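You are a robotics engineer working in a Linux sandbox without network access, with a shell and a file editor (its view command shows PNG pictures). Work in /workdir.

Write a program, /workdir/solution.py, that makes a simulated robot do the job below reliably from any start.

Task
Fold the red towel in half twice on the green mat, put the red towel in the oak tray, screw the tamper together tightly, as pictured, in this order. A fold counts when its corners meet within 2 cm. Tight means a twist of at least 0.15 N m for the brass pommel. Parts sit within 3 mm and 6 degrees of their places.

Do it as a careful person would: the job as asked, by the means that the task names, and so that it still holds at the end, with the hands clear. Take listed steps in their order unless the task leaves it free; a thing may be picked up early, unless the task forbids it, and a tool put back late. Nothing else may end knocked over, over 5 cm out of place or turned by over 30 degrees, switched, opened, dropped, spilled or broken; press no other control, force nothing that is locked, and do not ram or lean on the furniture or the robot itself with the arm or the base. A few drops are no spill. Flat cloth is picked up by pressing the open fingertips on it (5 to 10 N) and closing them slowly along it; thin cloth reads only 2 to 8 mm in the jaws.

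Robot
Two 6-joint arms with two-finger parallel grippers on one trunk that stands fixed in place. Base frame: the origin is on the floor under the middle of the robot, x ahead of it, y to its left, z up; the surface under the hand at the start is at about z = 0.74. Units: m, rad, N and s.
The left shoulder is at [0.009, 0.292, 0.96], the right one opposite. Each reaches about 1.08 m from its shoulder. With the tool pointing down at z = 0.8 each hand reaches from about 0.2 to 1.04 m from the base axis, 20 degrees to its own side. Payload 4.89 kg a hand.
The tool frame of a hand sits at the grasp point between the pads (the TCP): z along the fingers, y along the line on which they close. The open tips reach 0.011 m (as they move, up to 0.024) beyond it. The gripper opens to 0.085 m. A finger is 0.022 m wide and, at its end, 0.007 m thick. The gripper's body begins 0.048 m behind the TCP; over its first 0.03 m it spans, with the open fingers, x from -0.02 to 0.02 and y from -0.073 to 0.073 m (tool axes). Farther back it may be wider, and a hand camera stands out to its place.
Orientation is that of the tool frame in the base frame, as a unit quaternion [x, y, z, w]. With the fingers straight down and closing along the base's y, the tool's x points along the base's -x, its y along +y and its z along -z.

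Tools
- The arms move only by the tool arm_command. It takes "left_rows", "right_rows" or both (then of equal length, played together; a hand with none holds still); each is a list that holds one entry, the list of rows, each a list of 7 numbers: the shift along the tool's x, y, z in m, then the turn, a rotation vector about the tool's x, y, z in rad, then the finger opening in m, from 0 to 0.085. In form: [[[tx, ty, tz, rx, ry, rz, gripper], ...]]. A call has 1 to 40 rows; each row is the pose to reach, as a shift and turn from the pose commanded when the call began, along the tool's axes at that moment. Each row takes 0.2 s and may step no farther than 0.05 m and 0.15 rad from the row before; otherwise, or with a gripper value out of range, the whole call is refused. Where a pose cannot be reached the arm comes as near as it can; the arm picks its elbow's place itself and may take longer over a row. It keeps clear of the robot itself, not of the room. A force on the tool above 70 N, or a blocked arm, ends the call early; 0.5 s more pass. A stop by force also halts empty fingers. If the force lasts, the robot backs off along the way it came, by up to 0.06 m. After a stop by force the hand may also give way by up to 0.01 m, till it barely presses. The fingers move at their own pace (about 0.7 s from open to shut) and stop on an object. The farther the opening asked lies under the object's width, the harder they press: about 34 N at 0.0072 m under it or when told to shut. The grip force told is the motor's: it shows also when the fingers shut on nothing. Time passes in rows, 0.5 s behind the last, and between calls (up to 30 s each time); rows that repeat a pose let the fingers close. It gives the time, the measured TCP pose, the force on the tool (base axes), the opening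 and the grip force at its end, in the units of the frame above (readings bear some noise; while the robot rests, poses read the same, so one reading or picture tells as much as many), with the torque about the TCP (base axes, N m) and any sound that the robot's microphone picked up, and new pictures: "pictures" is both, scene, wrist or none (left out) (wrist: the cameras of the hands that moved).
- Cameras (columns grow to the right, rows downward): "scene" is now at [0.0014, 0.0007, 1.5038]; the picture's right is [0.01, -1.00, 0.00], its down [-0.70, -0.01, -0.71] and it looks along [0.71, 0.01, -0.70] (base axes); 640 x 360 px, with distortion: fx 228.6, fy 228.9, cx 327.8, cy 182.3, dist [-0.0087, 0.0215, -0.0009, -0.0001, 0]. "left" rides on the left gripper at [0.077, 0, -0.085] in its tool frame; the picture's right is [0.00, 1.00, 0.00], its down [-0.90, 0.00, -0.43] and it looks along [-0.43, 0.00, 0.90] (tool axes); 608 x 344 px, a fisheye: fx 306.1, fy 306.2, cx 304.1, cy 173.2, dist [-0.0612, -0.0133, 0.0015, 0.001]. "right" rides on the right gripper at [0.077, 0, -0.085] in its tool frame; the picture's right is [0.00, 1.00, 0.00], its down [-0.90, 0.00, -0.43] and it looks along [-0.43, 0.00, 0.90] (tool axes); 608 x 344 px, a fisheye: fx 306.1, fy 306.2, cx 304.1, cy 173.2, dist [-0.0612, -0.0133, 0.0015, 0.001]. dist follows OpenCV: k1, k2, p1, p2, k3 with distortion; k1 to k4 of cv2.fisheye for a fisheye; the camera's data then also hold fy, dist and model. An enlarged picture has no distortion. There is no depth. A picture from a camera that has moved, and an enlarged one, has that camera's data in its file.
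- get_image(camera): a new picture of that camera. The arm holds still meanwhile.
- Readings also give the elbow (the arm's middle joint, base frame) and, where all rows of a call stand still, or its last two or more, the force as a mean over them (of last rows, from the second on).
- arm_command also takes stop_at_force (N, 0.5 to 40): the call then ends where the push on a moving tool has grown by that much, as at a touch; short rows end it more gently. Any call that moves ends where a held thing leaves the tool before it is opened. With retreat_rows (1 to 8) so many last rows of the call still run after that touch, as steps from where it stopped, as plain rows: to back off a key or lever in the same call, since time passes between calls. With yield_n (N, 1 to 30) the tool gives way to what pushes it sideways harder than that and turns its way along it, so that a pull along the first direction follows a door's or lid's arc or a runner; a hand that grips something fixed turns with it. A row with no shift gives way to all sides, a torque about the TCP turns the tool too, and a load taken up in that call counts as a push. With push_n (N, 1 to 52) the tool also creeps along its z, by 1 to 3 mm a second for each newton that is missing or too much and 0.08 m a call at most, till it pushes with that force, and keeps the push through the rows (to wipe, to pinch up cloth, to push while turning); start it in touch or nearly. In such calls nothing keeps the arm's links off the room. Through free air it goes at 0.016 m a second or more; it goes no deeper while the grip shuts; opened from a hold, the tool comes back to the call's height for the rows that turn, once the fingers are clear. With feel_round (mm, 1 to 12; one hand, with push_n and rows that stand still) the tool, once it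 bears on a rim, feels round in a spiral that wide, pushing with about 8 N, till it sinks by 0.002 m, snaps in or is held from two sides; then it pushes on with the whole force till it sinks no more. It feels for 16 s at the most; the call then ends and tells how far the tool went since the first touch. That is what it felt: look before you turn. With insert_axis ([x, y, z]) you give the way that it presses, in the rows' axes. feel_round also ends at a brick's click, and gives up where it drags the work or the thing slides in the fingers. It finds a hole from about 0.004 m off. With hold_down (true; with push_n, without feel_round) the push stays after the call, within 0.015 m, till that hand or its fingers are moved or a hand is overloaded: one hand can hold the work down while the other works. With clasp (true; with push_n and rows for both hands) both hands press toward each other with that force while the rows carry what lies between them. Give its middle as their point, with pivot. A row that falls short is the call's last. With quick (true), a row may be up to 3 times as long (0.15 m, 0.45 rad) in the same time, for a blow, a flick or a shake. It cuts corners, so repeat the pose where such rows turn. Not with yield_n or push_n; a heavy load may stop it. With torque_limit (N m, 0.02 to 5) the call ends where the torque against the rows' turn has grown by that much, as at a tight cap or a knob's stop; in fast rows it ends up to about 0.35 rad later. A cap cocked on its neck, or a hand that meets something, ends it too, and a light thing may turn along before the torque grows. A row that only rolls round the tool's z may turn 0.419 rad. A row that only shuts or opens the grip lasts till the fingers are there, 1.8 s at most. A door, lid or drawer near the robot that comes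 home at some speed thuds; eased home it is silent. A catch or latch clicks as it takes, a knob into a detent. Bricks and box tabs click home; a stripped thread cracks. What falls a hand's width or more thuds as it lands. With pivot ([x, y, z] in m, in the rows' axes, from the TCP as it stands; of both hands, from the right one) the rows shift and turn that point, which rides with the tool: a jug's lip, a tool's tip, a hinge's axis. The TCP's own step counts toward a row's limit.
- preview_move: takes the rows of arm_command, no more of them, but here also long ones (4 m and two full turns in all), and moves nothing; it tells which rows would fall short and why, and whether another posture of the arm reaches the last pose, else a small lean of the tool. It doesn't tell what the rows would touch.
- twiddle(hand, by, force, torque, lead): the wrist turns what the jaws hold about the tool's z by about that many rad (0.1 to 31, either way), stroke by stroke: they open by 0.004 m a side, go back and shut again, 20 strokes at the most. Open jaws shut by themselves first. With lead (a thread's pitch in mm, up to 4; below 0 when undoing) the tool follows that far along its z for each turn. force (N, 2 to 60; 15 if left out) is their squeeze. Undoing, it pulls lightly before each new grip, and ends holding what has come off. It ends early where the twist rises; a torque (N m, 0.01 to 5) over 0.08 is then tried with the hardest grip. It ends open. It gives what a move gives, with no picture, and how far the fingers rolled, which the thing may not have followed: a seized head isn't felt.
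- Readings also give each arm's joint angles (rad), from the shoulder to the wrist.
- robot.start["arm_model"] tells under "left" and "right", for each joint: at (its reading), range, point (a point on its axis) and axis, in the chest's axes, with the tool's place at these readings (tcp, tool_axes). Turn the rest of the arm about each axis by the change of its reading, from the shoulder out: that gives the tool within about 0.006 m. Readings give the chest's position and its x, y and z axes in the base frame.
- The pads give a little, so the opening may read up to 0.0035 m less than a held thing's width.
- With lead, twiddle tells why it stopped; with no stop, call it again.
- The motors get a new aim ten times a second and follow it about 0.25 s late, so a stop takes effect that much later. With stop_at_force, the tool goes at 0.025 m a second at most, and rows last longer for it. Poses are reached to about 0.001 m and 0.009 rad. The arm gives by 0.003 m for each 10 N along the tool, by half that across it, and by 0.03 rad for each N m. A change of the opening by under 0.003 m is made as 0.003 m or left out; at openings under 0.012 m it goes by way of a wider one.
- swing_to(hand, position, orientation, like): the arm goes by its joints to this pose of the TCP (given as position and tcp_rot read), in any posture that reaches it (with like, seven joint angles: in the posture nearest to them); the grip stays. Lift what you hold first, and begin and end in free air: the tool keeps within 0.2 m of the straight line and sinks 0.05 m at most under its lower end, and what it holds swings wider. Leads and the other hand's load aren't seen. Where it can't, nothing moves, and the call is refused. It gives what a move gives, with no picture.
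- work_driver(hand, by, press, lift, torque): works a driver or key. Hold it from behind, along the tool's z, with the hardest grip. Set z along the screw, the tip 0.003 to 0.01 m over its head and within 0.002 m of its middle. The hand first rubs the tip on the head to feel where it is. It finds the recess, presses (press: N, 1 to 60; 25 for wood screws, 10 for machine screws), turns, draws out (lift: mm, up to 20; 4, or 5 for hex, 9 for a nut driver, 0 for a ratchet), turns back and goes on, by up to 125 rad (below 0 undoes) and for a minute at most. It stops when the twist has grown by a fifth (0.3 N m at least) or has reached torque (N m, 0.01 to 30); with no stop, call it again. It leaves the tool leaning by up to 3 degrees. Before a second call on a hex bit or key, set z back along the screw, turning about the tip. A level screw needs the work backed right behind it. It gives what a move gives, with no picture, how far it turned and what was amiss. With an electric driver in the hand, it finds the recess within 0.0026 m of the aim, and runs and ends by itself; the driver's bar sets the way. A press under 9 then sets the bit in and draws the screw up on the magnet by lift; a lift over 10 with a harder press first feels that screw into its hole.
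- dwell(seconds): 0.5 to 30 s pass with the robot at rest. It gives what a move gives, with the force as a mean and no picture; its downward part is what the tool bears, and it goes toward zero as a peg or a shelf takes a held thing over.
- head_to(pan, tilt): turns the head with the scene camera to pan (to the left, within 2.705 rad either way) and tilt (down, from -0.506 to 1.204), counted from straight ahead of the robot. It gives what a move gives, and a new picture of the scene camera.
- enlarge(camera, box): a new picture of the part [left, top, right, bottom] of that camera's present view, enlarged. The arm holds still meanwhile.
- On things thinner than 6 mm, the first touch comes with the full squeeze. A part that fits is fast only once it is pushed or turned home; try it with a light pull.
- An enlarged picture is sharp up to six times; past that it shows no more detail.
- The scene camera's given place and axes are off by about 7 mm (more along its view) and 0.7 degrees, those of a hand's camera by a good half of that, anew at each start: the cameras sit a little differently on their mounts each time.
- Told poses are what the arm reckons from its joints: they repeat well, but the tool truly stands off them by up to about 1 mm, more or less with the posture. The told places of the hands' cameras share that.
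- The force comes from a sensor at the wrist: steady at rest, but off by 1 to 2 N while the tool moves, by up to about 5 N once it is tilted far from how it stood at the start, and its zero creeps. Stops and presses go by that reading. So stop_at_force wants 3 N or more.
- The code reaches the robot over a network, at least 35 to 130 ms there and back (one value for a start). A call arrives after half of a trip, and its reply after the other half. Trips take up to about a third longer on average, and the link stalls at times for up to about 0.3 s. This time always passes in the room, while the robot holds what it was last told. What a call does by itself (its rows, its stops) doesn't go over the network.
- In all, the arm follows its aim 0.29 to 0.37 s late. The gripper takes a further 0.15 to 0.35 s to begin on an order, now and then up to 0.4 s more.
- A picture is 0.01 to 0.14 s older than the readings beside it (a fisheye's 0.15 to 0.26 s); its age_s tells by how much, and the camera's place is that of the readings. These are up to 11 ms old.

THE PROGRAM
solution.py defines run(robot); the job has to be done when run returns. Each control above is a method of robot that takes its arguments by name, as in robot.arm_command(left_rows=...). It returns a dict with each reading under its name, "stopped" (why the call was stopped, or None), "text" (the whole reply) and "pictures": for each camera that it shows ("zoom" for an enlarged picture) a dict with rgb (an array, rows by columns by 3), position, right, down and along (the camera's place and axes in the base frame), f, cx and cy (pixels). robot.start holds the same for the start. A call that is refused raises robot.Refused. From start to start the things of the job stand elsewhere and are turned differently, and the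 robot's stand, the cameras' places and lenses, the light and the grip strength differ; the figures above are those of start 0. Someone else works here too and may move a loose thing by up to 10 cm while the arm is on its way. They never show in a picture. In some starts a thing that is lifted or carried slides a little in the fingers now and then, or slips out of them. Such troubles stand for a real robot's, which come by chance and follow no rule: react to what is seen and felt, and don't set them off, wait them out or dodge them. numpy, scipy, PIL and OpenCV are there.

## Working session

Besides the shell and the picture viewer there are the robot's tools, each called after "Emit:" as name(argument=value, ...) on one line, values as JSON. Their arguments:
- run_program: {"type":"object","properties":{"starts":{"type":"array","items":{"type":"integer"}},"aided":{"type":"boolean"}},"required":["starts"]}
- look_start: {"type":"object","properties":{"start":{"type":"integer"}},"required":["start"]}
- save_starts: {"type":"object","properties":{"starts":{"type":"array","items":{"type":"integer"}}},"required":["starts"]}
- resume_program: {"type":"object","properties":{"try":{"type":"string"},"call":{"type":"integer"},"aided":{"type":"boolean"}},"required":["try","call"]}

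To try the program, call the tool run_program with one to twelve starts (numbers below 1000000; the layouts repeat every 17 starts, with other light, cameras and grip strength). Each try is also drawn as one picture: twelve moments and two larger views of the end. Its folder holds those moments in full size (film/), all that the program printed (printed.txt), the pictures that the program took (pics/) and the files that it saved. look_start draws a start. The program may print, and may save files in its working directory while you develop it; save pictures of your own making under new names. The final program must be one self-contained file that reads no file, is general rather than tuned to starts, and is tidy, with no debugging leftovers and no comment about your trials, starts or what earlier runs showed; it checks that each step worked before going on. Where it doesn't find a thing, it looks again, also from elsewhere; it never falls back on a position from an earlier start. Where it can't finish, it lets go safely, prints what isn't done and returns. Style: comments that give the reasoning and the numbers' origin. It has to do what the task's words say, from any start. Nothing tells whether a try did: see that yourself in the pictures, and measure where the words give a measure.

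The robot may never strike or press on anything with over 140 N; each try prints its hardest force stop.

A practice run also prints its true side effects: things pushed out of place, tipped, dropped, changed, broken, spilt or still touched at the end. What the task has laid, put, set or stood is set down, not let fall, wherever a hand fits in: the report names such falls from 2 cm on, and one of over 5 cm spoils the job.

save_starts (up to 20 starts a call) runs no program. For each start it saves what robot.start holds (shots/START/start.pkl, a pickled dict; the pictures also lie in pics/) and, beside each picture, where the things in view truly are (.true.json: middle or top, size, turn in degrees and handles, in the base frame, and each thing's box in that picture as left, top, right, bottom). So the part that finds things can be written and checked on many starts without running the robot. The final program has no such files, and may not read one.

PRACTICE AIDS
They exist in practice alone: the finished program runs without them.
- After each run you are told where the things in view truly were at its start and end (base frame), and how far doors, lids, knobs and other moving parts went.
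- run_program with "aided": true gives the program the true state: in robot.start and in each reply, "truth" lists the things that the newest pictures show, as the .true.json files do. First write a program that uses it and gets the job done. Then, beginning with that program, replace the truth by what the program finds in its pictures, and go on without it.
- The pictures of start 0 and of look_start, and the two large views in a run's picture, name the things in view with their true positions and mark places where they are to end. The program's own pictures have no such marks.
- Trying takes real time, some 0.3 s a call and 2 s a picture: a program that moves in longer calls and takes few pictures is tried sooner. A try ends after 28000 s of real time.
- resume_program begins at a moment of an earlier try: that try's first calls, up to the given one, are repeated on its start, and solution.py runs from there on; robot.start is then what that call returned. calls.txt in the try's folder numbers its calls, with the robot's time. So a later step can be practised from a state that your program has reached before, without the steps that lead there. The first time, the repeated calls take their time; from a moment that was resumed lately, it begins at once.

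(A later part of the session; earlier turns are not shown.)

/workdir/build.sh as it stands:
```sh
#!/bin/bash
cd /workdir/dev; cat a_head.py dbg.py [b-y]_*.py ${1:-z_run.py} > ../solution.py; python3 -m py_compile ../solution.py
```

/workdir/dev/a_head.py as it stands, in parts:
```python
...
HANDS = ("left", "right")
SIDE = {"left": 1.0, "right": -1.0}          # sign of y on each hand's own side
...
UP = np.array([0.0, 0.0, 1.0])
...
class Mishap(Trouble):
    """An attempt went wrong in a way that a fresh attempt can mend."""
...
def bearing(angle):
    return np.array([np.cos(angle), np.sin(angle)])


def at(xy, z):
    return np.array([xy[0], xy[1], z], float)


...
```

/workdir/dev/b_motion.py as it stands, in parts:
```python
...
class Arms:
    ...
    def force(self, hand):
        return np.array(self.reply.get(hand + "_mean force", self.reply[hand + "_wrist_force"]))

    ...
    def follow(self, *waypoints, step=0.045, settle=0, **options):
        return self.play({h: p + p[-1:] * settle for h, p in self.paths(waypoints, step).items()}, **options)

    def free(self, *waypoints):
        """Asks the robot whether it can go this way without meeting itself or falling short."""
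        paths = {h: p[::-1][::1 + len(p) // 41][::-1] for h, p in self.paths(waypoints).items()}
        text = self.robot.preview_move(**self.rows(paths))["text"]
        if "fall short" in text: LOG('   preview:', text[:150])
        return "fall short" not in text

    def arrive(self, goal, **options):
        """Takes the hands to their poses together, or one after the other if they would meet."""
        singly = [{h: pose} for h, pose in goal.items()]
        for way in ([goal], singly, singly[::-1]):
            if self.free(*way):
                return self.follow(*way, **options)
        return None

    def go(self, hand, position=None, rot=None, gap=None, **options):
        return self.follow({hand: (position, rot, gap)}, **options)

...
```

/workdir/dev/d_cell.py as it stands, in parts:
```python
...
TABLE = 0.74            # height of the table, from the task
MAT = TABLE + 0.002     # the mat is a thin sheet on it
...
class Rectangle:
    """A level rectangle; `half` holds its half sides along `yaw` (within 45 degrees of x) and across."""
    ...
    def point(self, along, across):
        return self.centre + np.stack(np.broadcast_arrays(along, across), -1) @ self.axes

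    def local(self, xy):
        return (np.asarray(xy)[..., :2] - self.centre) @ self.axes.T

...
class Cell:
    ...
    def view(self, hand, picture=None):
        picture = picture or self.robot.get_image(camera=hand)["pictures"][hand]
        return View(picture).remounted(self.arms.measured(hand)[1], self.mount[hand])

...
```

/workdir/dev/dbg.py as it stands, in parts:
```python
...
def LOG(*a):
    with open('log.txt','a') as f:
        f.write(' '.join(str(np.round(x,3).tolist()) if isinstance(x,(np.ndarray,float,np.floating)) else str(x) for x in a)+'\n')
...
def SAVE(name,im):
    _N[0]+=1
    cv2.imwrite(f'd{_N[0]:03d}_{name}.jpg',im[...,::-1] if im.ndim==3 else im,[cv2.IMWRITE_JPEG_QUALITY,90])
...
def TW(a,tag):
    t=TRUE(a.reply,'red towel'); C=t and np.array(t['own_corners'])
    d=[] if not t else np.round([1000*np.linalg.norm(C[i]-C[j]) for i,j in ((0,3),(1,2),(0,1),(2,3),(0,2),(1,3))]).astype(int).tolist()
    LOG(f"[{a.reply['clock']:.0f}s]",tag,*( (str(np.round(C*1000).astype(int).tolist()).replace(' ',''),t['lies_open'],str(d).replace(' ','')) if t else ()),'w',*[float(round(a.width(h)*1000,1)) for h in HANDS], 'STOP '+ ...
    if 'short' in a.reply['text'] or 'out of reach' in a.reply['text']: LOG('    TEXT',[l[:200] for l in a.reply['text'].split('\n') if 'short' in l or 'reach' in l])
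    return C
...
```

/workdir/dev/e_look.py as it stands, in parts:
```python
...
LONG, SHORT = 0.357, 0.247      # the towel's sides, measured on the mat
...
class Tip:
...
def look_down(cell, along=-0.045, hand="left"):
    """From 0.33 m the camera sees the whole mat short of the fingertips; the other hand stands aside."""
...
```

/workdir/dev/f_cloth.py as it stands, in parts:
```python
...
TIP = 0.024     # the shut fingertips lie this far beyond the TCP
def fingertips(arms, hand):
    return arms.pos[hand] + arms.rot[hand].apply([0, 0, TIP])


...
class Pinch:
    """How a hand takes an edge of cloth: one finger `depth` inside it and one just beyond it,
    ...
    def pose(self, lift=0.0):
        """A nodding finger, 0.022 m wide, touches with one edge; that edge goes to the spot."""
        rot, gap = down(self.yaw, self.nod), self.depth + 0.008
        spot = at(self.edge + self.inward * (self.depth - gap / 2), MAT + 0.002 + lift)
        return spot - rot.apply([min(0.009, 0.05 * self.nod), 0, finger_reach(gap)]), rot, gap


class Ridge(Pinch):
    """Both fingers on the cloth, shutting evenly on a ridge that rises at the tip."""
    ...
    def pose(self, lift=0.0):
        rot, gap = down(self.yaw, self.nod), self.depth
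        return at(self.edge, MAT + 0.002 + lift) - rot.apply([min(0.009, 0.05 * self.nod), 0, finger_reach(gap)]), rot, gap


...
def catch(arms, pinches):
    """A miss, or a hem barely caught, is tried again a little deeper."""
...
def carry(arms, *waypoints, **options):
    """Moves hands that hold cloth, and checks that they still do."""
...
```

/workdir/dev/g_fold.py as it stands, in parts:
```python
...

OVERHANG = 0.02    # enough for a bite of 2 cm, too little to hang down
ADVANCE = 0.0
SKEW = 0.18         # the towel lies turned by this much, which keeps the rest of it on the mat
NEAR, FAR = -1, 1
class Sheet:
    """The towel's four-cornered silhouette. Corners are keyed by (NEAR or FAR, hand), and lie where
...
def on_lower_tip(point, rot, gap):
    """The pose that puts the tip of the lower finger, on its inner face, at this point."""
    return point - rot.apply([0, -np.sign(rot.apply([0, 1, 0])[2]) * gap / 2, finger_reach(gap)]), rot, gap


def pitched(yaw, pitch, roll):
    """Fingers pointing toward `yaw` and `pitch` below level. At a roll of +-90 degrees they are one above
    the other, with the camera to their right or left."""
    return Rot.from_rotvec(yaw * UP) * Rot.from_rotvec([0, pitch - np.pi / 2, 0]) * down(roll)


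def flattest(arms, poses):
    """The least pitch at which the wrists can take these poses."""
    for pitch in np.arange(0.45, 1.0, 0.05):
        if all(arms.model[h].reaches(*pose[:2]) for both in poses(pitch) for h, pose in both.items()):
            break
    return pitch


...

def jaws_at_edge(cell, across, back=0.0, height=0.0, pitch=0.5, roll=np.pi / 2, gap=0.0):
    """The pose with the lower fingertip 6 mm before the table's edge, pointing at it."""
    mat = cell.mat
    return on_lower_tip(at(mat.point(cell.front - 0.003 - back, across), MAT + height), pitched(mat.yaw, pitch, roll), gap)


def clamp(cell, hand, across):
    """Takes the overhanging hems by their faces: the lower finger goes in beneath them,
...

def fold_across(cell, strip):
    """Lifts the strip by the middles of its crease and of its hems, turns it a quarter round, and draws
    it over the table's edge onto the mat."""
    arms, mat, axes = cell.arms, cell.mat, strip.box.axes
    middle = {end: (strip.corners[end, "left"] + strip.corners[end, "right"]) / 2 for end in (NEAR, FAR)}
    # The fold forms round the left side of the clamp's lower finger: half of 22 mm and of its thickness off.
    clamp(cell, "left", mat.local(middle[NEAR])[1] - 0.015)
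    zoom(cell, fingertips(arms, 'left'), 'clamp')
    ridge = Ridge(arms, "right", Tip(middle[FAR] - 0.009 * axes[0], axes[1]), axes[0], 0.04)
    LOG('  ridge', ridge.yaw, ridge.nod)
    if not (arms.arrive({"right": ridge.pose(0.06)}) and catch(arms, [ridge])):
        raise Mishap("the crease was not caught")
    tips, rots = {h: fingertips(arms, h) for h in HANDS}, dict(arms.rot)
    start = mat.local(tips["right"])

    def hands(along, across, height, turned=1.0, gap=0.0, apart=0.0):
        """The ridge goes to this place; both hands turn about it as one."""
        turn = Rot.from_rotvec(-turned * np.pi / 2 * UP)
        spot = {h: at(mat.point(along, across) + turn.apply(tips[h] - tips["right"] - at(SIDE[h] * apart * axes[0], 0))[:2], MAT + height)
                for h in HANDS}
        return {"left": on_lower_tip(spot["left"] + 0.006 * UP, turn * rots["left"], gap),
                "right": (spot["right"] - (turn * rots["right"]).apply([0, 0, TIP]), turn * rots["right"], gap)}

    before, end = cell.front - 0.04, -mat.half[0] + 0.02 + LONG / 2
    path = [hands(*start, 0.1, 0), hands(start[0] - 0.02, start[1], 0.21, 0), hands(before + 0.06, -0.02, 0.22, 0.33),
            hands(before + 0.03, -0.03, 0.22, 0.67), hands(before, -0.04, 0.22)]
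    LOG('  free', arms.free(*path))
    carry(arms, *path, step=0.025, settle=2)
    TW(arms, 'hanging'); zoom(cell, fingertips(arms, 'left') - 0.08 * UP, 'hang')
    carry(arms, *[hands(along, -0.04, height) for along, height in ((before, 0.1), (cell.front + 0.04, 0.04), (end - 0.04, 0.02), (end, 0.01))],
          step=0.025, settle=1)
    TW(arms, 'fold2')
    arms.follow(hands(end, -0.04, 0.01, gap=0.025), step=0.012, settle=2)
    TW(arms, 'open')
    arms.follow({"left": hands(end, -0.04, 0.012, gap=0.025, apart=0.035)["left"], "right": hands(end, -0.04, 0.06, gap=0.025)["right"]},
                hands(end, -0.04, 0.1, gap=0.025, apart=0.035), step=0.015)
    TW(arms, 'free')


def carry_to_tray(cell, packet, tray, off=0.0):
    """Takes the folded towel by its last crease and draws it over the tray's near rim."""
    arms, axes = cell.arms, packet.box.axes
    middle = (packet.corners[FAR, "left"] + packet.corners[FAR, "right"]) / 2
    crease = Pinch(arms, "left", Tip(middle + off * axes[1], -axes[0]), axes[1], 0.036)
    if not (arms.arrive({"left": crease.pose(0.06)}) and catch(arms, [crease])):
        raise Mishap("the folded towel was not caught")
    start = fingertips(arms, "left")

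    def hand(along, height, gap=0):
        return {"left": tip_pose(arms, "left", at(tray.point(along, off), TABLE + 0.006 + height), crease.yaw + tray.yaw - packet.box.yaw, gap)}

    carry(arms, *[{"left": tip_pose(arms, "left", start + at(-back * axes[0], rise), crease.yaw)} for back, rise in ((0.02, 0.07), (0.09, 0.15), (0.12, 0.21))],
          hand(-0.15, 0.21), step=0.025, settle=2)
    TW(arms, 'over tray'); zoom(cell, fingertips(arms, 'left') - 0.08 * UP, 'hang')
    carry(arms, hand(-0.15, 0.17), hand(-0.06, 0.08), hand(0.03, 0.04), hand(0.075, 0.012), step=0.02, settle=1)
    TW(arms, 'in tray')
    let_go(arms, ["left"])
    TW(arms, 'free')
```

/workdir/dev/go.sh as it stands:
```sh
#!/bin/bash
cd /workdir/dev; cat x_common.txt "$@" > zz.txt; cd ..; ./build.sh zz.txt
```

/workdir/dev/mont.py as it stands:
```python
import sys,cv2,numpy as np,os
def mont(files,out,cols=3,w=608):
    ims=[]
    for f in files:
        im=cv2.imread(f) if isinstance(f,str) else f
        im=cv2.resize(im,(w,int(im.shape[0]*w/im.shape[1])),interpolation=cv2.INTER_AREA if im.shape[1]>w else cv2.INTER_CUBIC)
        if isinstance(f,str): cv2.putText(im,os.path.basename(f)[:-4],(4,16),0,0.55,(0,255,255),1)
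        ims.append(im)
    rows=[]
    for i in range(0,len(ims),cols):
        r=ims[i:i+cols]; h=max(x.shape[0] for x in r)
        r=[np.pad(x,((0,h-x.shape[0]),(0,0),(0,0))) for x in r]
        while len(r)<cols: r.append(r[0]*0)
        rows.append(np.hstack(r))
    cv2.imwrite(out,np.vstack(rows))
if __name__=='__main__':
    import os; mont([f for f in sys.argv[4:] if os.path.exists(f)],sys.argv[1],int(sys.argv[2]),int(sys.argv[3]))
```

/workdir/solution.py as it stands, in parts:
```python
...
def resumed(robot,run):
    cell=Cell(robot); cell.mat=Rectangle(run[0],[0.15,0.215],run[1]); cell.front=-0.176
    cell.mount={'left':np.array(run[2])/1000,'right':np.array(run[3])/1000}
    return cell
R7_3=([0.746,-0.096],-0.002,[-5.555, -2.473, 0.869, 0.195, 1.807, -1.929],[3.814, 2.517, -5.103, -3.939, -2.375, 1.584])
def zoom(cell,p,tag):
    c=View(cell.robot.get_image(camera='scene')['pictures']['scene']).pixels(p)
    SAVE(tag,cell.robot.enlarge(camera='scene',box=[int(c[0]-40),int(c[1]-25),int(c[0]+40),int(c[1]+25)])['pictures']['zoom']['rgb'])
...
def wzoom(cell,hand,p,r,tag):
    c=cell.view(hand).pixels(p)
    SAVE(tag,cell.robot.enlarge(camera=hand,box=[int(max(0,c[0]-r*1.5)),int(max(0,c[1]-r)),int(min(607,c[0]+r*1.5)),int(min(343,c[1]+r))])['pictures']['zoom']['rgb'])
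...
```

View /workdir/m.png

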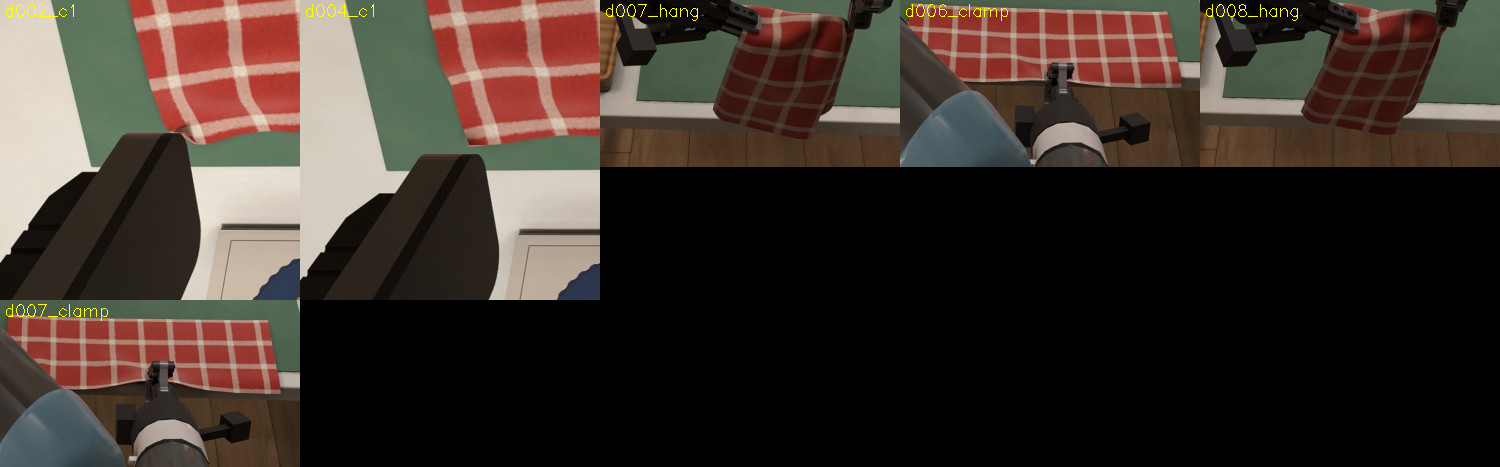

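```bash
cd /workdir; grep SLIP runs/053*/log.txt | cut -c100-; tail -5 runs/053*/calls.txt | cut -c1-400; ls runs/053*/film; python3 dev/mont.py m.png 2 640 $(ls runs/053*/film/* | tail -3)
```

```text
.5 STOP stopped in row 18 (left hand): the force on the tool passed its limit at 70 N (the readings are from
81 154.3 s preview_move
82 159.7 s arm_command
83 159.7 s get_image
84 159.8 s enlarge
85 164.0 s arm_command
00_63s.png
01_72s.png
02_83s.png
03_90s.png
04_96s.png
05_102s.png
06_116s.png
07_123s.png
08_131s.png
09_138s.png
10_160s.png
11_164s.png
```

View /workdir/m.png

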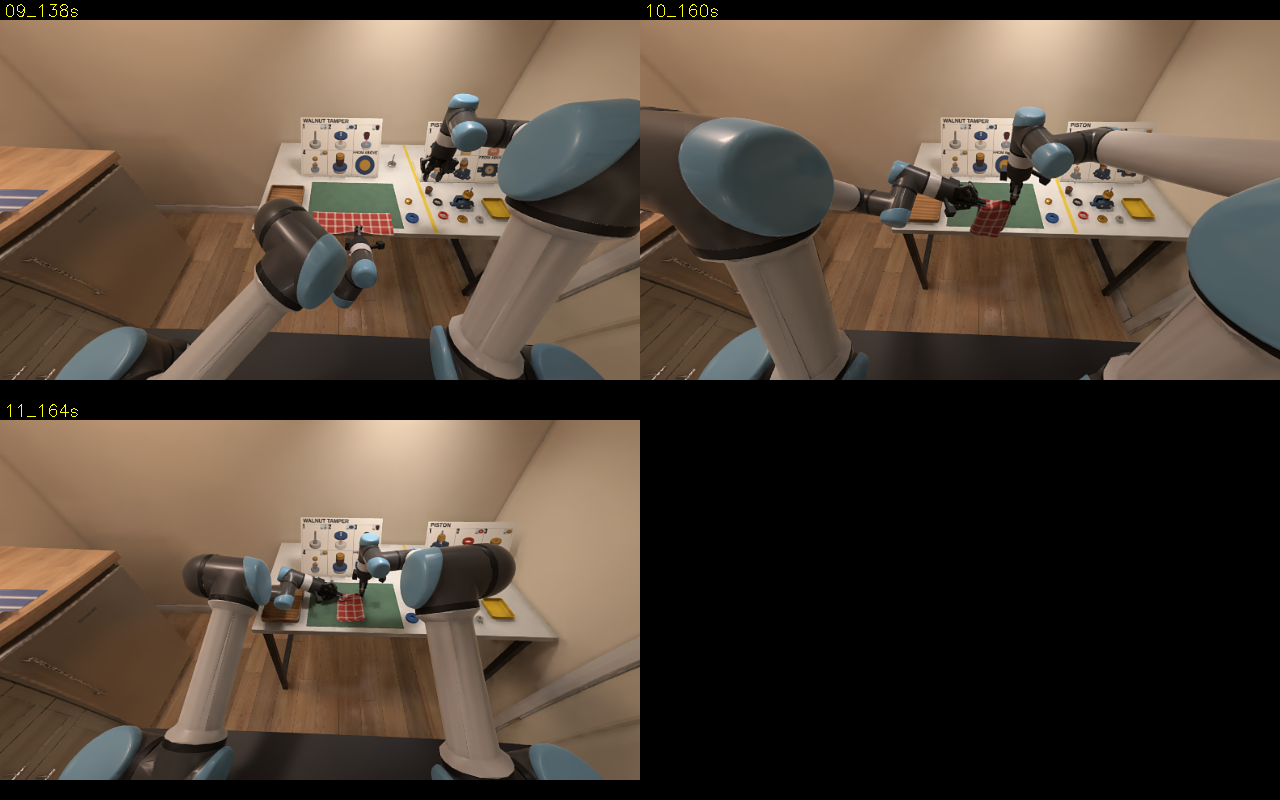

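```bash
cd /workdir/dev; grep -n "12[0-9]\.[0-9] s" ../runs/053*/calls.txt; python3 - <<'E'
s=open('g_fold.py').read()
i=s.index('def fold_across'); j=s.index('def carry_to_tray')
s=s[:i]+'''def fold_across(cell, strip):
    """Lifts the strip by the middles of its crease and of its hems, turns it a quarter round, and draws
    it over the table's edge onto the mat."""
    arms, mat, axes = cell.arms, cell.mat, strip.box.axes
    middle = {end: (strip.corners[end, "left"] + strip.corners[end, "right"]) / 2 for end in (NEAR, FAR)}
    # The fold forms round the left side of the clamp's lower finger: half of 22 mm and of its thickness off.
    pitch = clamp(cell, "left", mat.local(middle[NEAR])[1] - 0.015)
    ridge = Ridge(arms, "right", Tip(middle[FAR] - 0.009 * axes[0], axes[1]), axes[0], 0.04)
    LOG('  ridge', ridge.yaw, ridge.nod)
    if not (arms.arrive({"right": ridge.pose(0.06)}) and catch(arms, [ridge])):
        raise Mishap("the crease was not caught")
    start, rot = mat.local(fingertips(arms, "right")), arms.rot["right"]
    offset = mat.local(fingertips(arms, "left")) - start

    def hands(along, across, height, turned=1.0, gap=0.0, apart=0.0, steep=False):
        """The ridge goes to this place; both hands turn about it as one."""
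        angle = -turned * np.pi / 2
        spot, turn = mat.point(along, across), Rot.from_rotvec(angle * UP)
        other = at(spot, MAT + height + 0.004) + turn.apply(at((offset - [apart, 0]) @ mat.axes, 0))
        return {"left": on_lower_tip(other, pitched(mat.yaw + angle, max(pitch, 0.78 * steep), np.pi / 2), gap),
                "right": (at(spot, MAT + height) - (turn * rot).apply([0, 0, TIP]), turn * rot, gap)}

    before, end = cell.front - 0.04, -mat.half[0] + 0.02 + LONG / 2
    carry(arms, hands(*start, 0.1, 0), hands(start[0] - 0.02, start[1], 0.21, 0), step=0.025, settle=1)
    TW(arms, 'lifted')
    arms.follow(hands(start[0] - 0.02, start[1], 0.21, 0, apart=0.03), step=0.004, stop_at_force=3)
    LOG(offset); offset = mat.local(fingertips(arms, "left")) - mat.local(fingertips(arms, "right")) + [0.001, 0]; LOG(offset)
    TW(arms, 'taut'); zoom(cell, fingertips(arms, 'left') - 0.08 * UP, 'hang')
    carry(arms, hands(before + 0.06, -0.02, 0.22, 0.33), hands(before + 0.03, -0.03, 0.22, 0.67), hands(before, -0.04, 0.22), step=0.025, settle=2)
    TW(arms, 'hanging'); zoom(cell, fingertips(arms, 'left') - 0.08 * UP, 'hang')
    carry(arms, hands(before, -0.04, 0.1), hands(cell.front + 0.04, -0.04, 0.05), hands(end - 0.04, -0.04, 0.025, steep=True),
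          hands(end, -0.04, 0.012, steep=True), step=0.025, settle=1)
    TW(arms, 'fold2'); LOG(arms.force('left'))
    arms.follow(hands(end, -0.04, 0.012, gap=0.025, steep=True), step=0.012, settle=2)
    TW(arms, 'open'); LOG(arms.force('left'))
    arms.follow({"left": hands(end, -0.04, 0.02, gap=0.025, apart=0.035, steep=True)["left"], "right": hands(end, -0.04, 0.06, gap=0.025)["right"]},
                hands(end, -0.04, 0.1, gap=0.025, apart=0.035, steep=True), step=0.015)
    TW(arms, 'free')


'''+s[j:]
s=s.replace("OVERHANG = 0.02 ","OVERHANG = 0.009 ").replace("ADVANCE = 0.0\n","ADVANCE = 0.008\n")
open('g_fold.py','w').write(s)
s=open('x_common.txt').read()
s+='''def side(cell,p,yaw,tag,hand='left',r=70):
    arms=cell.arms; rot=pitched(yaw,0.75,0); q=at(p-0.11*bearing(yaw),MAT+0.045)
    arms.follow({hand:(q+0.08*UP,rot,0.085)},{hand:(q,rot,0.085)},settle=2); wzoom(cell,hand,at(p,MAT),r,tag); arms.go(hand,q+0.1*UP)
'''
open('x_common.txt','w').write(s)
E
cat > exp12.txt <<'E'
def run(robot):
    cell=resumed(robot,R7_3); arms=cell.arms
    strip=Sheet(look_down(cell,-0.1))
    fold_across(cell,strip)
    packet=Sheet(look_down(cell,-0.1))
    side(cell,(packet.corners[NEAR,'left']+packet.corners[FAR,'left'])/2,-np.pi/2+0.2,'side',r=110)
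    tray=Rectangle([0.723,0.239],[0.108,0.08],np.radians(-1))
    carry_to_tray(cell,packet,tray)
    arms.go('left',*arms.pose('left',at(tray.centre-[0.03,0],MAT+0.25),0,0.085),settle=2); SAVE('z',cell.view('left').rgb); TW(arms,'end')
    zoom(cell,at(tray.centre,MAT),'z')
E
./go.sh exp12.txt
```

```text
63:63 121.5 s arm_command
64:64 123.1 s arm_command
65:65 124.2 s arm_command
66:66 124.2 s preview_move
67:67 127.4 s arm_command
68:68 127.4 s get_image
69:69 127.6 s preview_move
```

Emit:
resume_program(try="runs/053_start3", call=67, aided=true)

```text
start 3: the program ran to its end; ended at 212 s after 49 calls; force stops 0; side effects: none; picture: runs/054_start3/film.png
truly, at the start (base frame, m): red towel middle [0.783, -0.088, 0.763], its own corners [[0.728, -0.098, 0.743], [0.813, -0.185, 0.749], [0.817, -0.104, 0.795], [0.804, 0.027, 0.743]], 25% lying open; green mat top [0.745, -0.095, 0.742], turned -90.0 degrees; towel tray top [0.723, 0.239, 0.746], turned -91.0 degrees; tamping disc middle [1.057, -0.33, 0.777], turned -48.0 degrees; blue levelling collar middle [0.655, -0.357, 0.745], turned 100.0 degrees; walnut tamper grip middle [0.827, -0.474, 0.758], turned -178.0 degrees; brass pommel middle [0.758, -0.362, 0.749], turned -57.0 degrees; new seal middle [0.675, -0.503, 0.745], turned -90.0 degrees; brass crown disc middle [0.655, -0.581, 0.745], turned -90.0 degrees; knurled nut middle [0.655, -0.653, 0.748], turned -90.0 degrees; cracked seal middle [0.76, -0.503, 0.745], turned -90.0 degrees; oak tray middle [0.723, 0.239, 0.754], turned -91.0 degrees; yellow tray middle [0.72, -0.76, 0.751], turned -90.0 degrees
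truly, at the end (base frame, m): red towel middle [0.697, 0.231, 0.757], its own corners [[0.584, 0.172, 0.754], [0.595, 0.221, 0.791], [0.653, 0.317, 0.747], [0.618, 0.291, 0.76]], 33% lying open; green mat top [0.745, -0.095, 0.742], turned -90.0 degrees; towel tray top [0.723, 0.239, 0.746], turned -91.0 degrees; tamping disc middle [1.057, -0.33, 0.777], turned -48.0 degrees; blue levelling collar middle [0.655, -0.357, 0.745], turned 100.0 degrees; walnut tamper grip middle [0.827, -0.474, 0.758], turned -178.0 degrees; brass pommel middle [0.758, -0.362, 0.749], turned -57.0 degrees; oak tray middle [0.723, 0.239, 0.754], turned -91.0 degrees; new seal middle [0.675, -0.503, 0.745], turned -90.0 degrees; cracked seal middle [0.76, -0.503, 0.745], turned -90.0 degrees; brass crown disc middle [0.655, -0.581, 0.745], turned -90.0 degrees; knurled nut middle [0.655, -0.653, 0.748], turned -90.0 degrees; yellow tray middle [0.72, -0.76, 0.751], turned -90.0 degrees; leaflet middle [1.009, -0.67, 0.873], turned -90.0 degrees
```

```bash
cd /workdir; cat runs/054*/log.txt | grep -v -e ' down ' | cut -c1-150; python3 dev/mont.py m.png 3 500 runs/054*/d*_{hang,side,z}.jpg
```

```text
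[129s] look [[560,93,736],[564,-258,735],[560,-262,738],[557,93,737]] 0.51 [3,6,351,355,355,351] w 85.2 40.5 
  sheet [0.123, 0.367] 0.008 [0.566, 0.091] 1 [0.566, -0.261] 0 [0.683, 0.102] 4 [0.685, -0.266] 1
  pitch 0.45
[139s] clamped [[560,92,736],[564,-257,735],[560,-260,739],[557,93,737]] 0.52 [3,6,349,353,352,350] w 2.4 40.5 
  ridge 2.949 0.0
[154s] shut [[567,89,741],[574,-256,741],[573,-254,744],[567,88,742]] 0.48 [1,4,345,342,343,344] w 2.4 8.3 
[156s] up [[567,89,741],[577,-255,741],[576,-252,744],[567,88,742]] 0.48 [1,4,344,340,341,343] w 2.4 2.0 
[158s] lifted [[527,-96,789],[513,-100,823],[503,-116,829],[536,-89,792]] 0.1 [12,20,37,56,51,40] w 2.4 1.5 
[-0.099, -0.02]
[-0.101, -0.018]
[160s] taut [[524,-86,788],[508,-106,823],[499,-118,829],[526,-83,792]] 0.09 [5,16,43,58,58,43] w 2.4 1.5 STOP stopped in row 3 (left hand): the force
[163s] hanging [[529,-11,797],[504,8,833],[491,16,833],[533,-9,807]] 0.09 [11,15,48,55,59,42] w 2.4 1.5 
[168s] fold2 [[628,-26,746],[633,-10,743],[635,-10,746],[640,-14,743]] 0.26 [17,4,17,7,17,8] w 2.4 1.5 
[2.8, -1.6, 0.1]
[169s] open [[628,-25,746],[633,-10,743],[635,-9,746],[640,-14,743]] 0.27 [17,4,16,8,17,8] w 25.7 24.8 
[3.74, -1.05, -0.28]
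[172s] free [[628,-25,746],[633,-10,743],[635,-9,746],[640,-14,743]] 0.27 [17,4,16,8,17,8] w 25.7 24.8 
[175s] look [[628,-25,746],[633,-10,743],[635,-9,746],[640,-14,743]] 0.27 [17,4,16,8,17,8] w 85.2 39.6 
  sheet [0.191, 0.135] -0.028 [0.626, -0.006] 9 [0.629, -0.138] 3 [0.818, -0.019] 1 [0.813, -0.144] 7
[187s] shut [[628,-25,746],[636,-12,743],[645,-6,746],[640,-14,743]] 0.28 [17,11,16,10,25,4] w 0.0 39.9 
[188s] up [[628,-25,746],[636,-12,743],[645,-6,746],[640,-14,743]] 0.28 [17,11,16,10,25,4] w 0.0 39.9 STOP stopped in row 2 (left hand): the held thin
[194s] shut [[628,-25,746],[637,-13,744],[649,-6,745],[640,-14,743]] 0.25 [17,14,15,12,28,3] w 2.7 39.9 
[195s] up [[628,-25,746],[637,-13,744],[649,-6,745],[640,-14,743]] 0.25 [17,14,15,12,28,3] w 2.4 39.9 
[201s] over tray [[579,172,741],[531,166,767],[555,294,807],[569,285,777]] 0.13 [119,136,55,34,141,125] w 2.4 39.6 
[206s] in tray [[584,172,754],[594,220,789],[653,317,747],[618,291,760]] 0.33 [124,121,60,45,161,80] w 2.4 39.6 
[208s] free [[584,172,754],[595,221,791],[653,317,747],[618,291,760]] 0.33 [124,120,62,45,161,80] w 25.7 39.6 
[212s] end [[584,172,754],[595,221,791],[653,317,747],[618,291,760]] 0.33 [124,120,62,45,161,80] w 85.2 39.6 
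```

View /workdir/m.png

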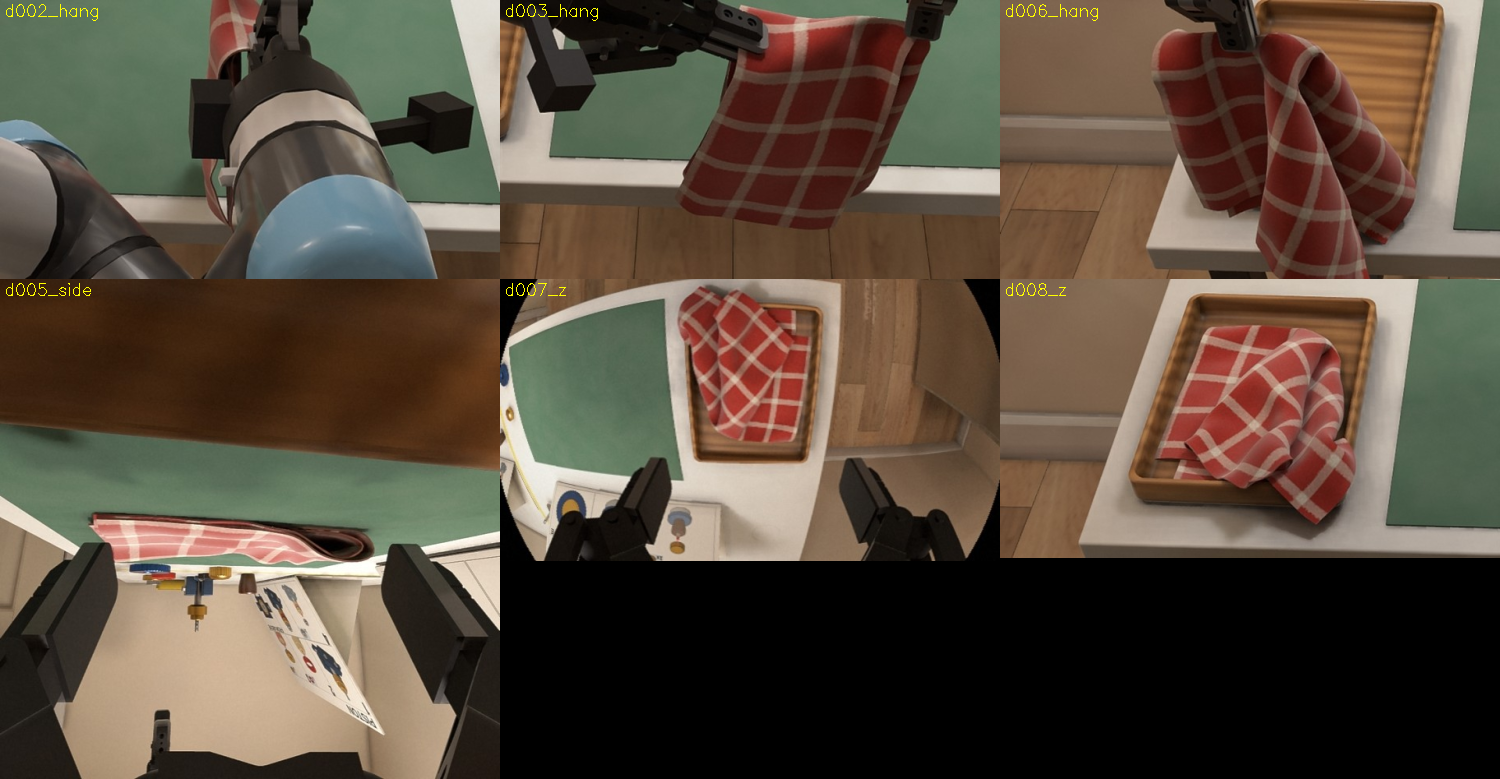

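```bash
cd /workdir/dev; python3 - <<'E'
s=open('g_fold.py').read()
i=s.index('def fold_across')
s=s[:i]+'''def fold_across(cell, strip):
    """Lifts the strip by the middles of its crease and of its hems, turns it a quarter round, and draws
    it over the table's edge onto the mat."""
    arms, mat, axes = cell.arms, cell.mat, strip.box.axes
    middle = {end: (strip.corners[end, "left"] + strip.corners[end, "right"]) / 2 for end in (NEAR, FAR)}
    pitch = clamp(cell, "left", mat.local(middle[NEAR])[1] + BIAS)
    ridge = Ridge(arms, "right", Tip(middle[FAR] - 0.009 * axes[0], axes[1]), axes[0], 0.04)
    LOG('  ridge', ridge.yaw, ridge.nod)
    if not (arms.arrive({"right": ridge.pose(0.06)}) and catch(arms, [ridge])):
        raise Mishap("the crease was not caught")
    start, rot = mat.local(fingertips(arms, "right")), arms.rot["right"]
    offset = mat.local(fingertips(arms, "left")) - start

    def hands(along, across, height, turned=1.0, rolled=0.0, gap=0.0, apart=0.0):
        """The ridge goes to this place; both hands turn about it as one."""
        angle = -turned * np.pi / 2
        spot, turn = at(mat.point(along, across), MAT + height), Rot.from_rotvec(angle * UP)
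        rots = {"left": pitched(mat.yaw + angle, pitch + 0.1 * rolled, (1 + rolled) * np.pi / 2), "right": turn * rot}
        spots = {"left": spot + turn.apply(at((offset - [apart, 0]) @ mat.axes, 0.004)), "right": spot}
        return {h: (spots[h] - rots[h].apply([0, 0, TIP]), rots[h], gap) for h in HANDS}

    def drape(end):
        carry(arms, hands(before, -0.04, 0.1), hands(cell.front + 0.04, -0.04, 0.05, rolled=0.6), hands(end - 0.04, -0.04, 0.022, rolled=1),
              hands(end, -0.04, 0.01, rolled=1), step=0.025, settle=1)

    before, end = cell.front - 0.04, -mat.half[0] + 0.02 + LONG / 2
    carry(arms, hands(*start, 0.1, 0), hands(start[0] - 0.02, start[1], 0.21, 0), step=0.025, settle=1)
    TW(arms, 'lifted')
    arms.follow(hands(start[0] - 0.02, start[1], 0.21, 0, apart=0.03), step=0.004, stop_at_force=3)
    LOG(offset); offset = mat.local(fingertips(arms, "left")) - mat.local(fingertips(arms, "right")) + [0.001, 0]; LOG(offset)
    carry(arms, hands(before + 0.06, -0.02, 0.22, 0.33), hands(before + 0.03, -0.03, 0.22, 0.67), hands(before, -0.04, 0.22), step=0.025, settle=2)
    TW(arms, 'hanging'); zoom(cell, fingertips(arms, 'left') - 0.08 * UP, 'hang')
    drape(end)
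    TW(arms, 'fold2'); LOG(arms.force('left'))
    carry(arms, hands(end - 0.04, -0.04, 0.1, rolled=0.6), hands(cell.front + 0.05, -0.04, 0.19), hands(before, -0.04, 0.2), step=0.025)
    end = cell.front - 0.014 + 0.165
    drape(end)
    TW(arms, 'overhang')
    arms.follow(hands(end, -0.04, 0.01, rolled=1, gap=0.02), settle=3)
    TW(arms, 'open'); LOG(arms.force('left'))
    arms.follow({"left": hands(end, -0.04, 0.014, rolled=1, gap=0.02, apart=0.035)["left"], "right": hands(end, -0.04, 0.06, gap=0.02)["right"]},
                hands(end, -0.04, 0.1, rolled=1, gap=0.02, apart=0.035), step=0.015)
    TW(arms, 'free')


def carry_to_tray(cell, packet, tray, inset=0.045):
    """Takes all four hems by their faces, and lays the towel in the tray with its crease at the far end."""
    arms, mat = cell.arms, cell.mat
    hems = {h: mat.local(packet.corners[NEAR, h])[1] for h in HANDS}
    across = hems["left"] - inset
    pitch = clamp(cell, "left", across)
    off = across - (hems["left"] + hems["right"]) / 2

    def hand(along, height, pitch, gap=0):
        return {"left": on_lower_tip(at(tray.point(along, off), TABLE + 0.006 + height), pitched(tray.yaw, pitch, np.pi / 2), gap)}

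    carry(arms, *[{"left": jaws_at_edge(cell, across, back, height, tilt)} for back, height, tilt in (
        (-0.02, 0.06, pitch), (-0.07, 0.14, 0.8), (-0.14, 0.22, 1.1))], hand(0.08, 0.22, 1.1), step=0.025, settle=2)
    TW(arms, 'over tray'); zoom(cell, fingertips(arms, 'left') - 0.08 * UP, 'hang')
    carry(arms, hand(0.08, 0.16, 1.1), hand(0.035, 0.1, 1.0), hand(-0.03, 0.045, 0.9), hand(-0.072, 0.014, 0.85), step=0.02, settle=1)
    TW(arms, 'in tray'); LOG(arms.force('left'))
    arms.follow(hand(-0.072, 0.014, 0.85, 0.025), step=0.012, settle=2)
    TW(arms, 'open'); LOG(arms.force('left'))
    arms.follow(hand(-0.1, 0.04, 0.85, 0.025), hand(-0.12, 0.12, 1.1, 0.025), step=0.015)
    TW(arms, 'free')
'''
s=s.replace("ADVANCE = 0.008\n","ADVANCE = 0.008\nBIAS = 0.0\n")
open('g_fold.py','w').write(s)
E
cat > exp12.txt <<'E'
def run(robot):
    cell=resumed(robot,R7_3); arms=cell.arms
    strip=Sheet(look_down(cell,-0.1))
    fold_across(cell,strip)
    packet=Sheet(look_down(cell,-0.1)); zoom(cell,at(packet.box.centre,MAT),'z')
    tray=Rectangle([0.723,0.239],[0.108,0.08],np.radians(-1))
    carry_to_tray(cell,packet,tray)
    arms.go('left',*arms.pose('left',at(tray.centre-[0.03,0],MAT+0.25),0,0.085),settle=2); SAVE('z',cell.view('left').rgb); TW(arms,'end')
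    zoom(cell,at(tray.centre,MAT),'z')
E
./go.sh exp12.txt
```

```text
(no output)
```

Emit:
resume_program(try="runs/053_start3", call=67, aided=true)

```text
start 3: the program ran to its end; ended at 209 s after 43 calls; force stops 0; side effects: none; picture: runs/055_start3/film.png
truly, at the start (base frame, m): red towel middle [0.783, -0.088, 0.763], its own corners [[0.728, -0.098, 0.743], [0.813, -0.185, 0.749], [0.817, -0.104, 0.795], [0.804, 0.027, 0.743]], 25% lying open; green mat top [0.745, -0.095, 0.742], turned -90.0 degrees; towel tray top [0.723, 0.239, 0.746], turned -91.0 degrees; tamping disc middle [1.057, -0.33, 0.777], turned -48.0 degrees; blue levelling collar middle [0.655, -0.357, 0.745], turned 100.0 degrees; walnut tamper grip middle [0.827, -0.474, 0.758], turned -178.0 degrees; brass pommel middle [0.758, -0.362, 0.749], turned -57.0 degrees; new seal middle [0.675, -0.503, 0.745], turned -90.0 degrees; brass crown disc middle [0.655, -0.581, 0.745], turned -90.0 degrees; knurled nut middle [0.655, -0.653, 0.748], turned -90.0 degrees; cracked seal middle [0.76, -0.503, 0.745], turned -90.0 degrees; oak tray middle [0.723, 0.239, 0.754], turned -91.0 degrees; yellow tray middle [0.72, -0.76, 0.751], turned -90.0 degrees
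truly, at the end (base frame, m): red towel middle [0.719, 0.242, 0.751], its own corners [[0.629, 0.289, 0.751], [0.639, 0.301, 0.747], [0.656, 0.311, 0.747], [0.63, 0.294, 0.75]], 26% lying open; green mat top [0.745, -0.095, 0.742], turned -90.0 degrees; towel tray top [0.723, 0.239, 0.746], turned -91.0 degrees; tamping disc middle [1.057, -0.33, 0.777], turned -48.0 degrees; blue levelling collar middle [0.655, -0.357, 0.745], turned 100.0 degrees; walnut tamper grip middle [0.827, -0.474, 0.758], turned -178.0 degrees; brass pommel middle [0.758, -0.362, 0.749], turned -57.0 degrees; new seal middle [0.675, -0.503, 0.745], turned -90.0 degrees; oak tray middle [0.723, 0.239, 0.754], turned -91.0 degrees; cracked seal middle [0.76, -0.503, 0.745], turned -90.0 degrees; brass crown disc middle [0.655, -0.581, 0.745], turned -90.0 degrees; knurled nut middle [0.655, -0.653, 0.748], turned -90.0 degrees; yellow tray middle [0.72, -0.76, 0.751], turned -90.0 degrees; leaflet middle [1.009, -0.67, 0.873], turned -90.0 degrees
```

```bash
cd /workdir; cat runs/055*/log.txt | grep -v -e ' down ' | cut -c1-150; python3 dev/mont.py m.png 3 420 runs/055*/d*_{hang,z}.jpg
```

```text
[129s] look [[560,93,736],[564,-258,735],[560,-262,738],[557,93,737]] 0.51 [3,6,351,355,355,351] w 85.2 40.5 
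  sheet [0.123, 0.366] 0.008 [0.566, 0.091] 1 [0.566, -0.261] 0 [0.683, 0.102] 4 [0.685, -0.266] 1
  pitch 0.45
[139s] clamped [[560,92,736],[564,-257,735],[560,-260,739],[557,93,737]] 0.52 [3,6,349,353,352,350] w 2.4 40.5 
  ridge 2.95 0.0
[149s] shut [[567,89,741],[572,-254,741],[571,-251,743],[567,89,742]] 0.48 [1,4,343,340,340,343] w 2.4 6.8 
[150s] up [[567,89,741],[574,-254,741],[572,-252,743],[567,89,742]] 0.48 [1,3,343,341,341,343] w 2.4 6.5 
[153s] lifted [[511,-78,805],[515,-85,807],[505,-94,809],[510,-66,816]] 0.09 [16,14,8,29,18,22] w 2.4 2.0 
[-0.099, -0.004]
[-0.1, -0.003]
[158s] hanging [[542,3,811],[521,-1,815],[508,6,815],[552,7,826]] 0.09 [18,15,22,45,34,34] w 2.4 2.4 
[164s] fold2 [[625,-24,746],[637,-5,743],[660,4,743],[626,-21,745]] 0.27 [3,25,23,42,45,20] w 2.4 2.4 
[1.6, -3.2, 4.5]
[172s] overhang [[555,-16,741],[568,1,740],[589,9,742],[555,-13,740]] 0.26 [3,23,21,41,42,19] w 2.4 2.0 
[174s] open [[555,-16,741],[568,0,740],[588,9,742],[555,-13,740]] 0.27 [3,22,21,40,41,18] w 19.6 20.1 
[4.97, -1.51, 0.11]
[176s] free [[554,-16,741],[567,0,740],[585,9,742],[555,-13,740]] 0.28 [3,20,21,37,40,18] w 19.6 20.1 
[180s] look [[554,-16,741],[567,0,740],[585,9,742],[555,-13,740]] 0.28 [3,20,21,37,40,18] w 85.2 39.9 
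  sheet [0.184, 0.143] -0.0 [0.556, 0.008] 16 [0.56, -0.133] 1 [0.739, -0.009] 4 [0.737, -0.132] 3
  pitch 0.45
[190s] clamped [[559,-18,758],[567,-7,743],[584,8,742],[560,-14,756]] 0.27 [5,23,20,35,39,16] w 3.6 39.9 
[197s] over tray [[795,281,985],[792,291,969],[806,304,964],[795,284,984]] 0.09 [3,20,19,30,33,17] w 3.6 39.9 
[201s] in tray [[640,287,773],[642,298,757],[657,312,752],[641,290,771]] 0.26 [4,21,20,33,37,16] w 3.6 39.9 
[2.4, 0.9, -1.9]
[203s] open [[644,287,776],[643,297,760],[659,313,759],[643,290,775]] 0.26 [3,23,19,32,34,17] w 24.8 39.9 
[2.09, 0.46, -1.83]
[205s] free [[629,289,751],[639,301,747],[656,311,747],[630,294,750]] 0.26 [5,20,16,31,35,12] w 24.8 39.9 
[209s] end [[629,289,751],[639,301,747],[656,311,747],[630,294,750]] 0.26 [5,20,16,31,35,12] w 84.8 39.9 
```

View /workdir/m.png

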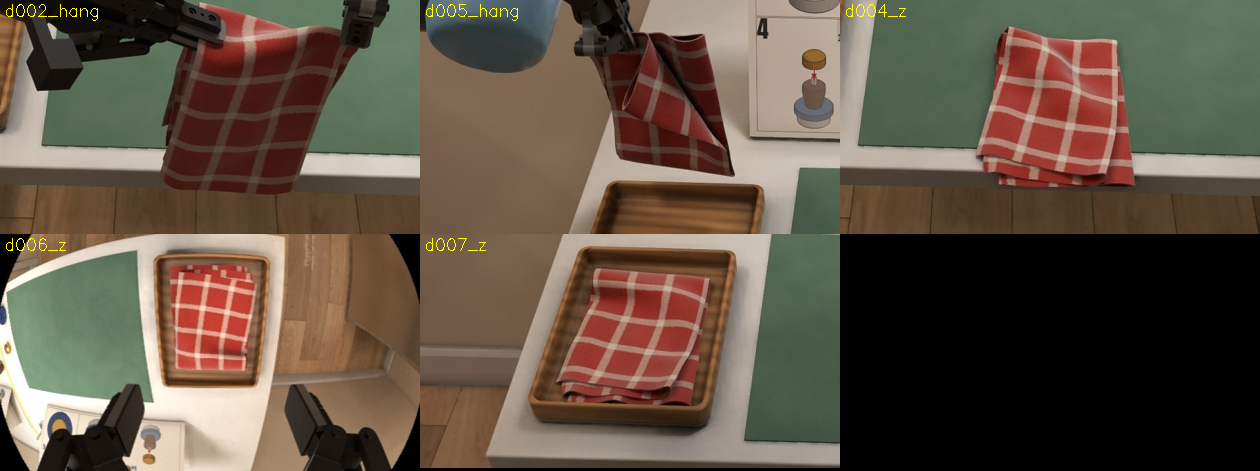

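```bash
cd /workdir/dev; cp g_fold.py old/g_fold_v3.py; python3 - <<'E'
s=open('g_fold.py').read()
i=s.index('def jaws_at_edge')
s=s[:i]+'''def jaws_at_edge(cell, across, back, height, pitch, roll, gap=0.0):
    """The pose with the lower fingertip `back` before the table's edge, pointing at it."""
    mat = cell.mat
    return on_lower_tip(at(mat.point(cell.front - back, across), MAT + height), pitched(mat.yaw, pitch, roll), gap)


def clamp(cell, hand, across, roll):
    """Takes the overhanging hems by their faces: the lower finger goes in beneath them, rises along
    the table's edge to scoop up what droops, and slides in under them before the upper one shuts."""
    arms = cell.arms

    def jaws(back, height, pitch, gap):
        return {hand: jaws_at_edge(cell, across, back, height, pitch, roll, gap)}

    low = flattest(arms, lambda pitch: [jaws(0.05, -0.03, pitch, 0.05), jaws(-ADVANCE, 0.007, pitch, 0)])
    LOG('  pitch', low)
    arms.arrive(jaws(0.06, 0.05, low + 0.2, 0.05))
    arms.follow(jaws(0.05, -0.03, low, 0.05), jaws(0.003, -0.03, low, 0.05), jaws(0.003, -0.004, low, 0.05), step=0.025)
    arms.follow(jaws(0.003, 0.007, low, 0.05), jaws(-ADVANCE, 0.007, low, 0.05), step=0.006)
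    arms.follow(jaws(-ADVANCE, 0.007, low, 0), step=0.007, settle=5)
    TW(arms, 'clamped')
    return low


def fold_across(cell, strip, bite=0.02):
    """Takes the two right corners by their faces and turns them over onto the left ones."""
    arms, mat, axes = cell.arms, cell.mat, strip.box.axes
    start, end = (mat.local(strip.corners[NEAR, h])[1] - SIDE[h] * bite for h in ("right", "left"))
    pitch = clamp(cell, "right", start, -np.pi / 2)
    far = Pinch(arms, "left", Tip(strip.corners[FAR, "right"] - 0.012 * axes[0], axes[1]), axes[0], 0.034)
    LOG('  far', far.yaw, far.nod)
    if not (arms.arrive({"left": far.pose(0.06)}) and catch(arms, [far])):
        raise Mishap("the far corner was not caught")
    held, rot, flap = fingertips(arms, "left")[:2], arms.rot["left"], (end - start) / 2
    goal = strip.corners[FAR, "left"] - 0.012 * axes[0] - 0.02 * axes[1]

    def hands(k, height, turned, back=0.0, gap=0.0):
        return {"right": jaws_at_edge(cell, start + k * (end - start), back - ADVANCE, height, pitch, (turned - 0.5) * np.pi, gap),
                "left": (at(held + k * (goal - held), MAT + height + back) - rot.apply([0, 0, TIP]), rot, gap)}

    path = [hands(k, rise * flap + 0.012, turned) for k, rise, turned in (
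        (0.05, 0.25, 0.15), (0.25, 0.65, 0.35), (0.5, 0.75, 0.55), (0.75, 0.6, 0.8), (0.95, 0.18, 1), (1, 0, 1))]
    LOG('  free', arms.free(*path))
    carry(arms, *path, step=0.025, settle=1)
    TW(arms, 'over'); LOG(arms.force('right'))
    arms.follow(hands(1, 0.012, 1, 0, 0.022), step=0.005, settle=2)
    TW(arms, 'open')
    arms.follow(hands(1, 0.012, 1, 0.04, 0.022), step=0.01)
    arms.follow(hands(1, 0.08, 1, 0.06, 0.022))
    TW(arms, 'free')


def carry_to_tray(cell, packet, tray, inset=0.06):
    """Takes all four hems by their faces, and lays the towel in the tray with its creases to the right."""
    arms, mat = cell.arms, cell.mat
    hems = {h: mat.local(packet.corners[NEAR, h])[1] for h in HANDS}
    across = hems["left"] - inset
    pitch = clamp(cell, "left", across, np.pi / 2)
    off = across - (hems["left"] + hems["right"]) / 2

    def hand(side, height, pitch, gap=0):
        return {"left": on_lower_tip(at(tray.point(off, side), TABLE + 0.006 + height), pitched(tray.yaw - np.pi / 2, pitch, np.pi / 2), gap)}

    carry(arms, *[{"left": jaws_at_edge(cell, across, back, height, tilt, np.pi / 2)} for back, height, tilt in (
        (-0.02, 0.05, pitch), (-0.06, 0.11, 0.8), (-0.1, 0.18, 1.1))], hand(-0.05, 0.18, 1.1), step=0.025, settle=2)
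    TW(arms, 'over tray'); zoom(cell, fingertips(arms, 'left') - 0.08 * UP, 'hang')
    carry(arms, hand(-0.05, 0.12, 1.1), hand(-0.025, 0.08, 1.0), hand(0.015, 0.04, 0.9), hand(0.042, 0.014, 0.85), step=0.02, settle=1)
    TW(arms, 'in tray'); LOG(arms.force('left'))
    arms.follow(hand(0.042, 0.014, 0.85, 0.025), step=0.012, settle=2)
    TW(arms, 'open'); LOG(arms.force('left'))
    arms.follow(hand(0.07, 0.04, 0.85, 0.025), hand(0.09, 0.12, 1.1, 0.025), step=0.015)
    TW(arms, 'free')
'''
s=s.replace("ADVANCE = 0.008\nBIAS = 0.0\n","ADVANCE = 0.006\n")
open('g_fold.py','w').write(s)
E
./go.sh exp12.txt
```

```text
(no output)
```

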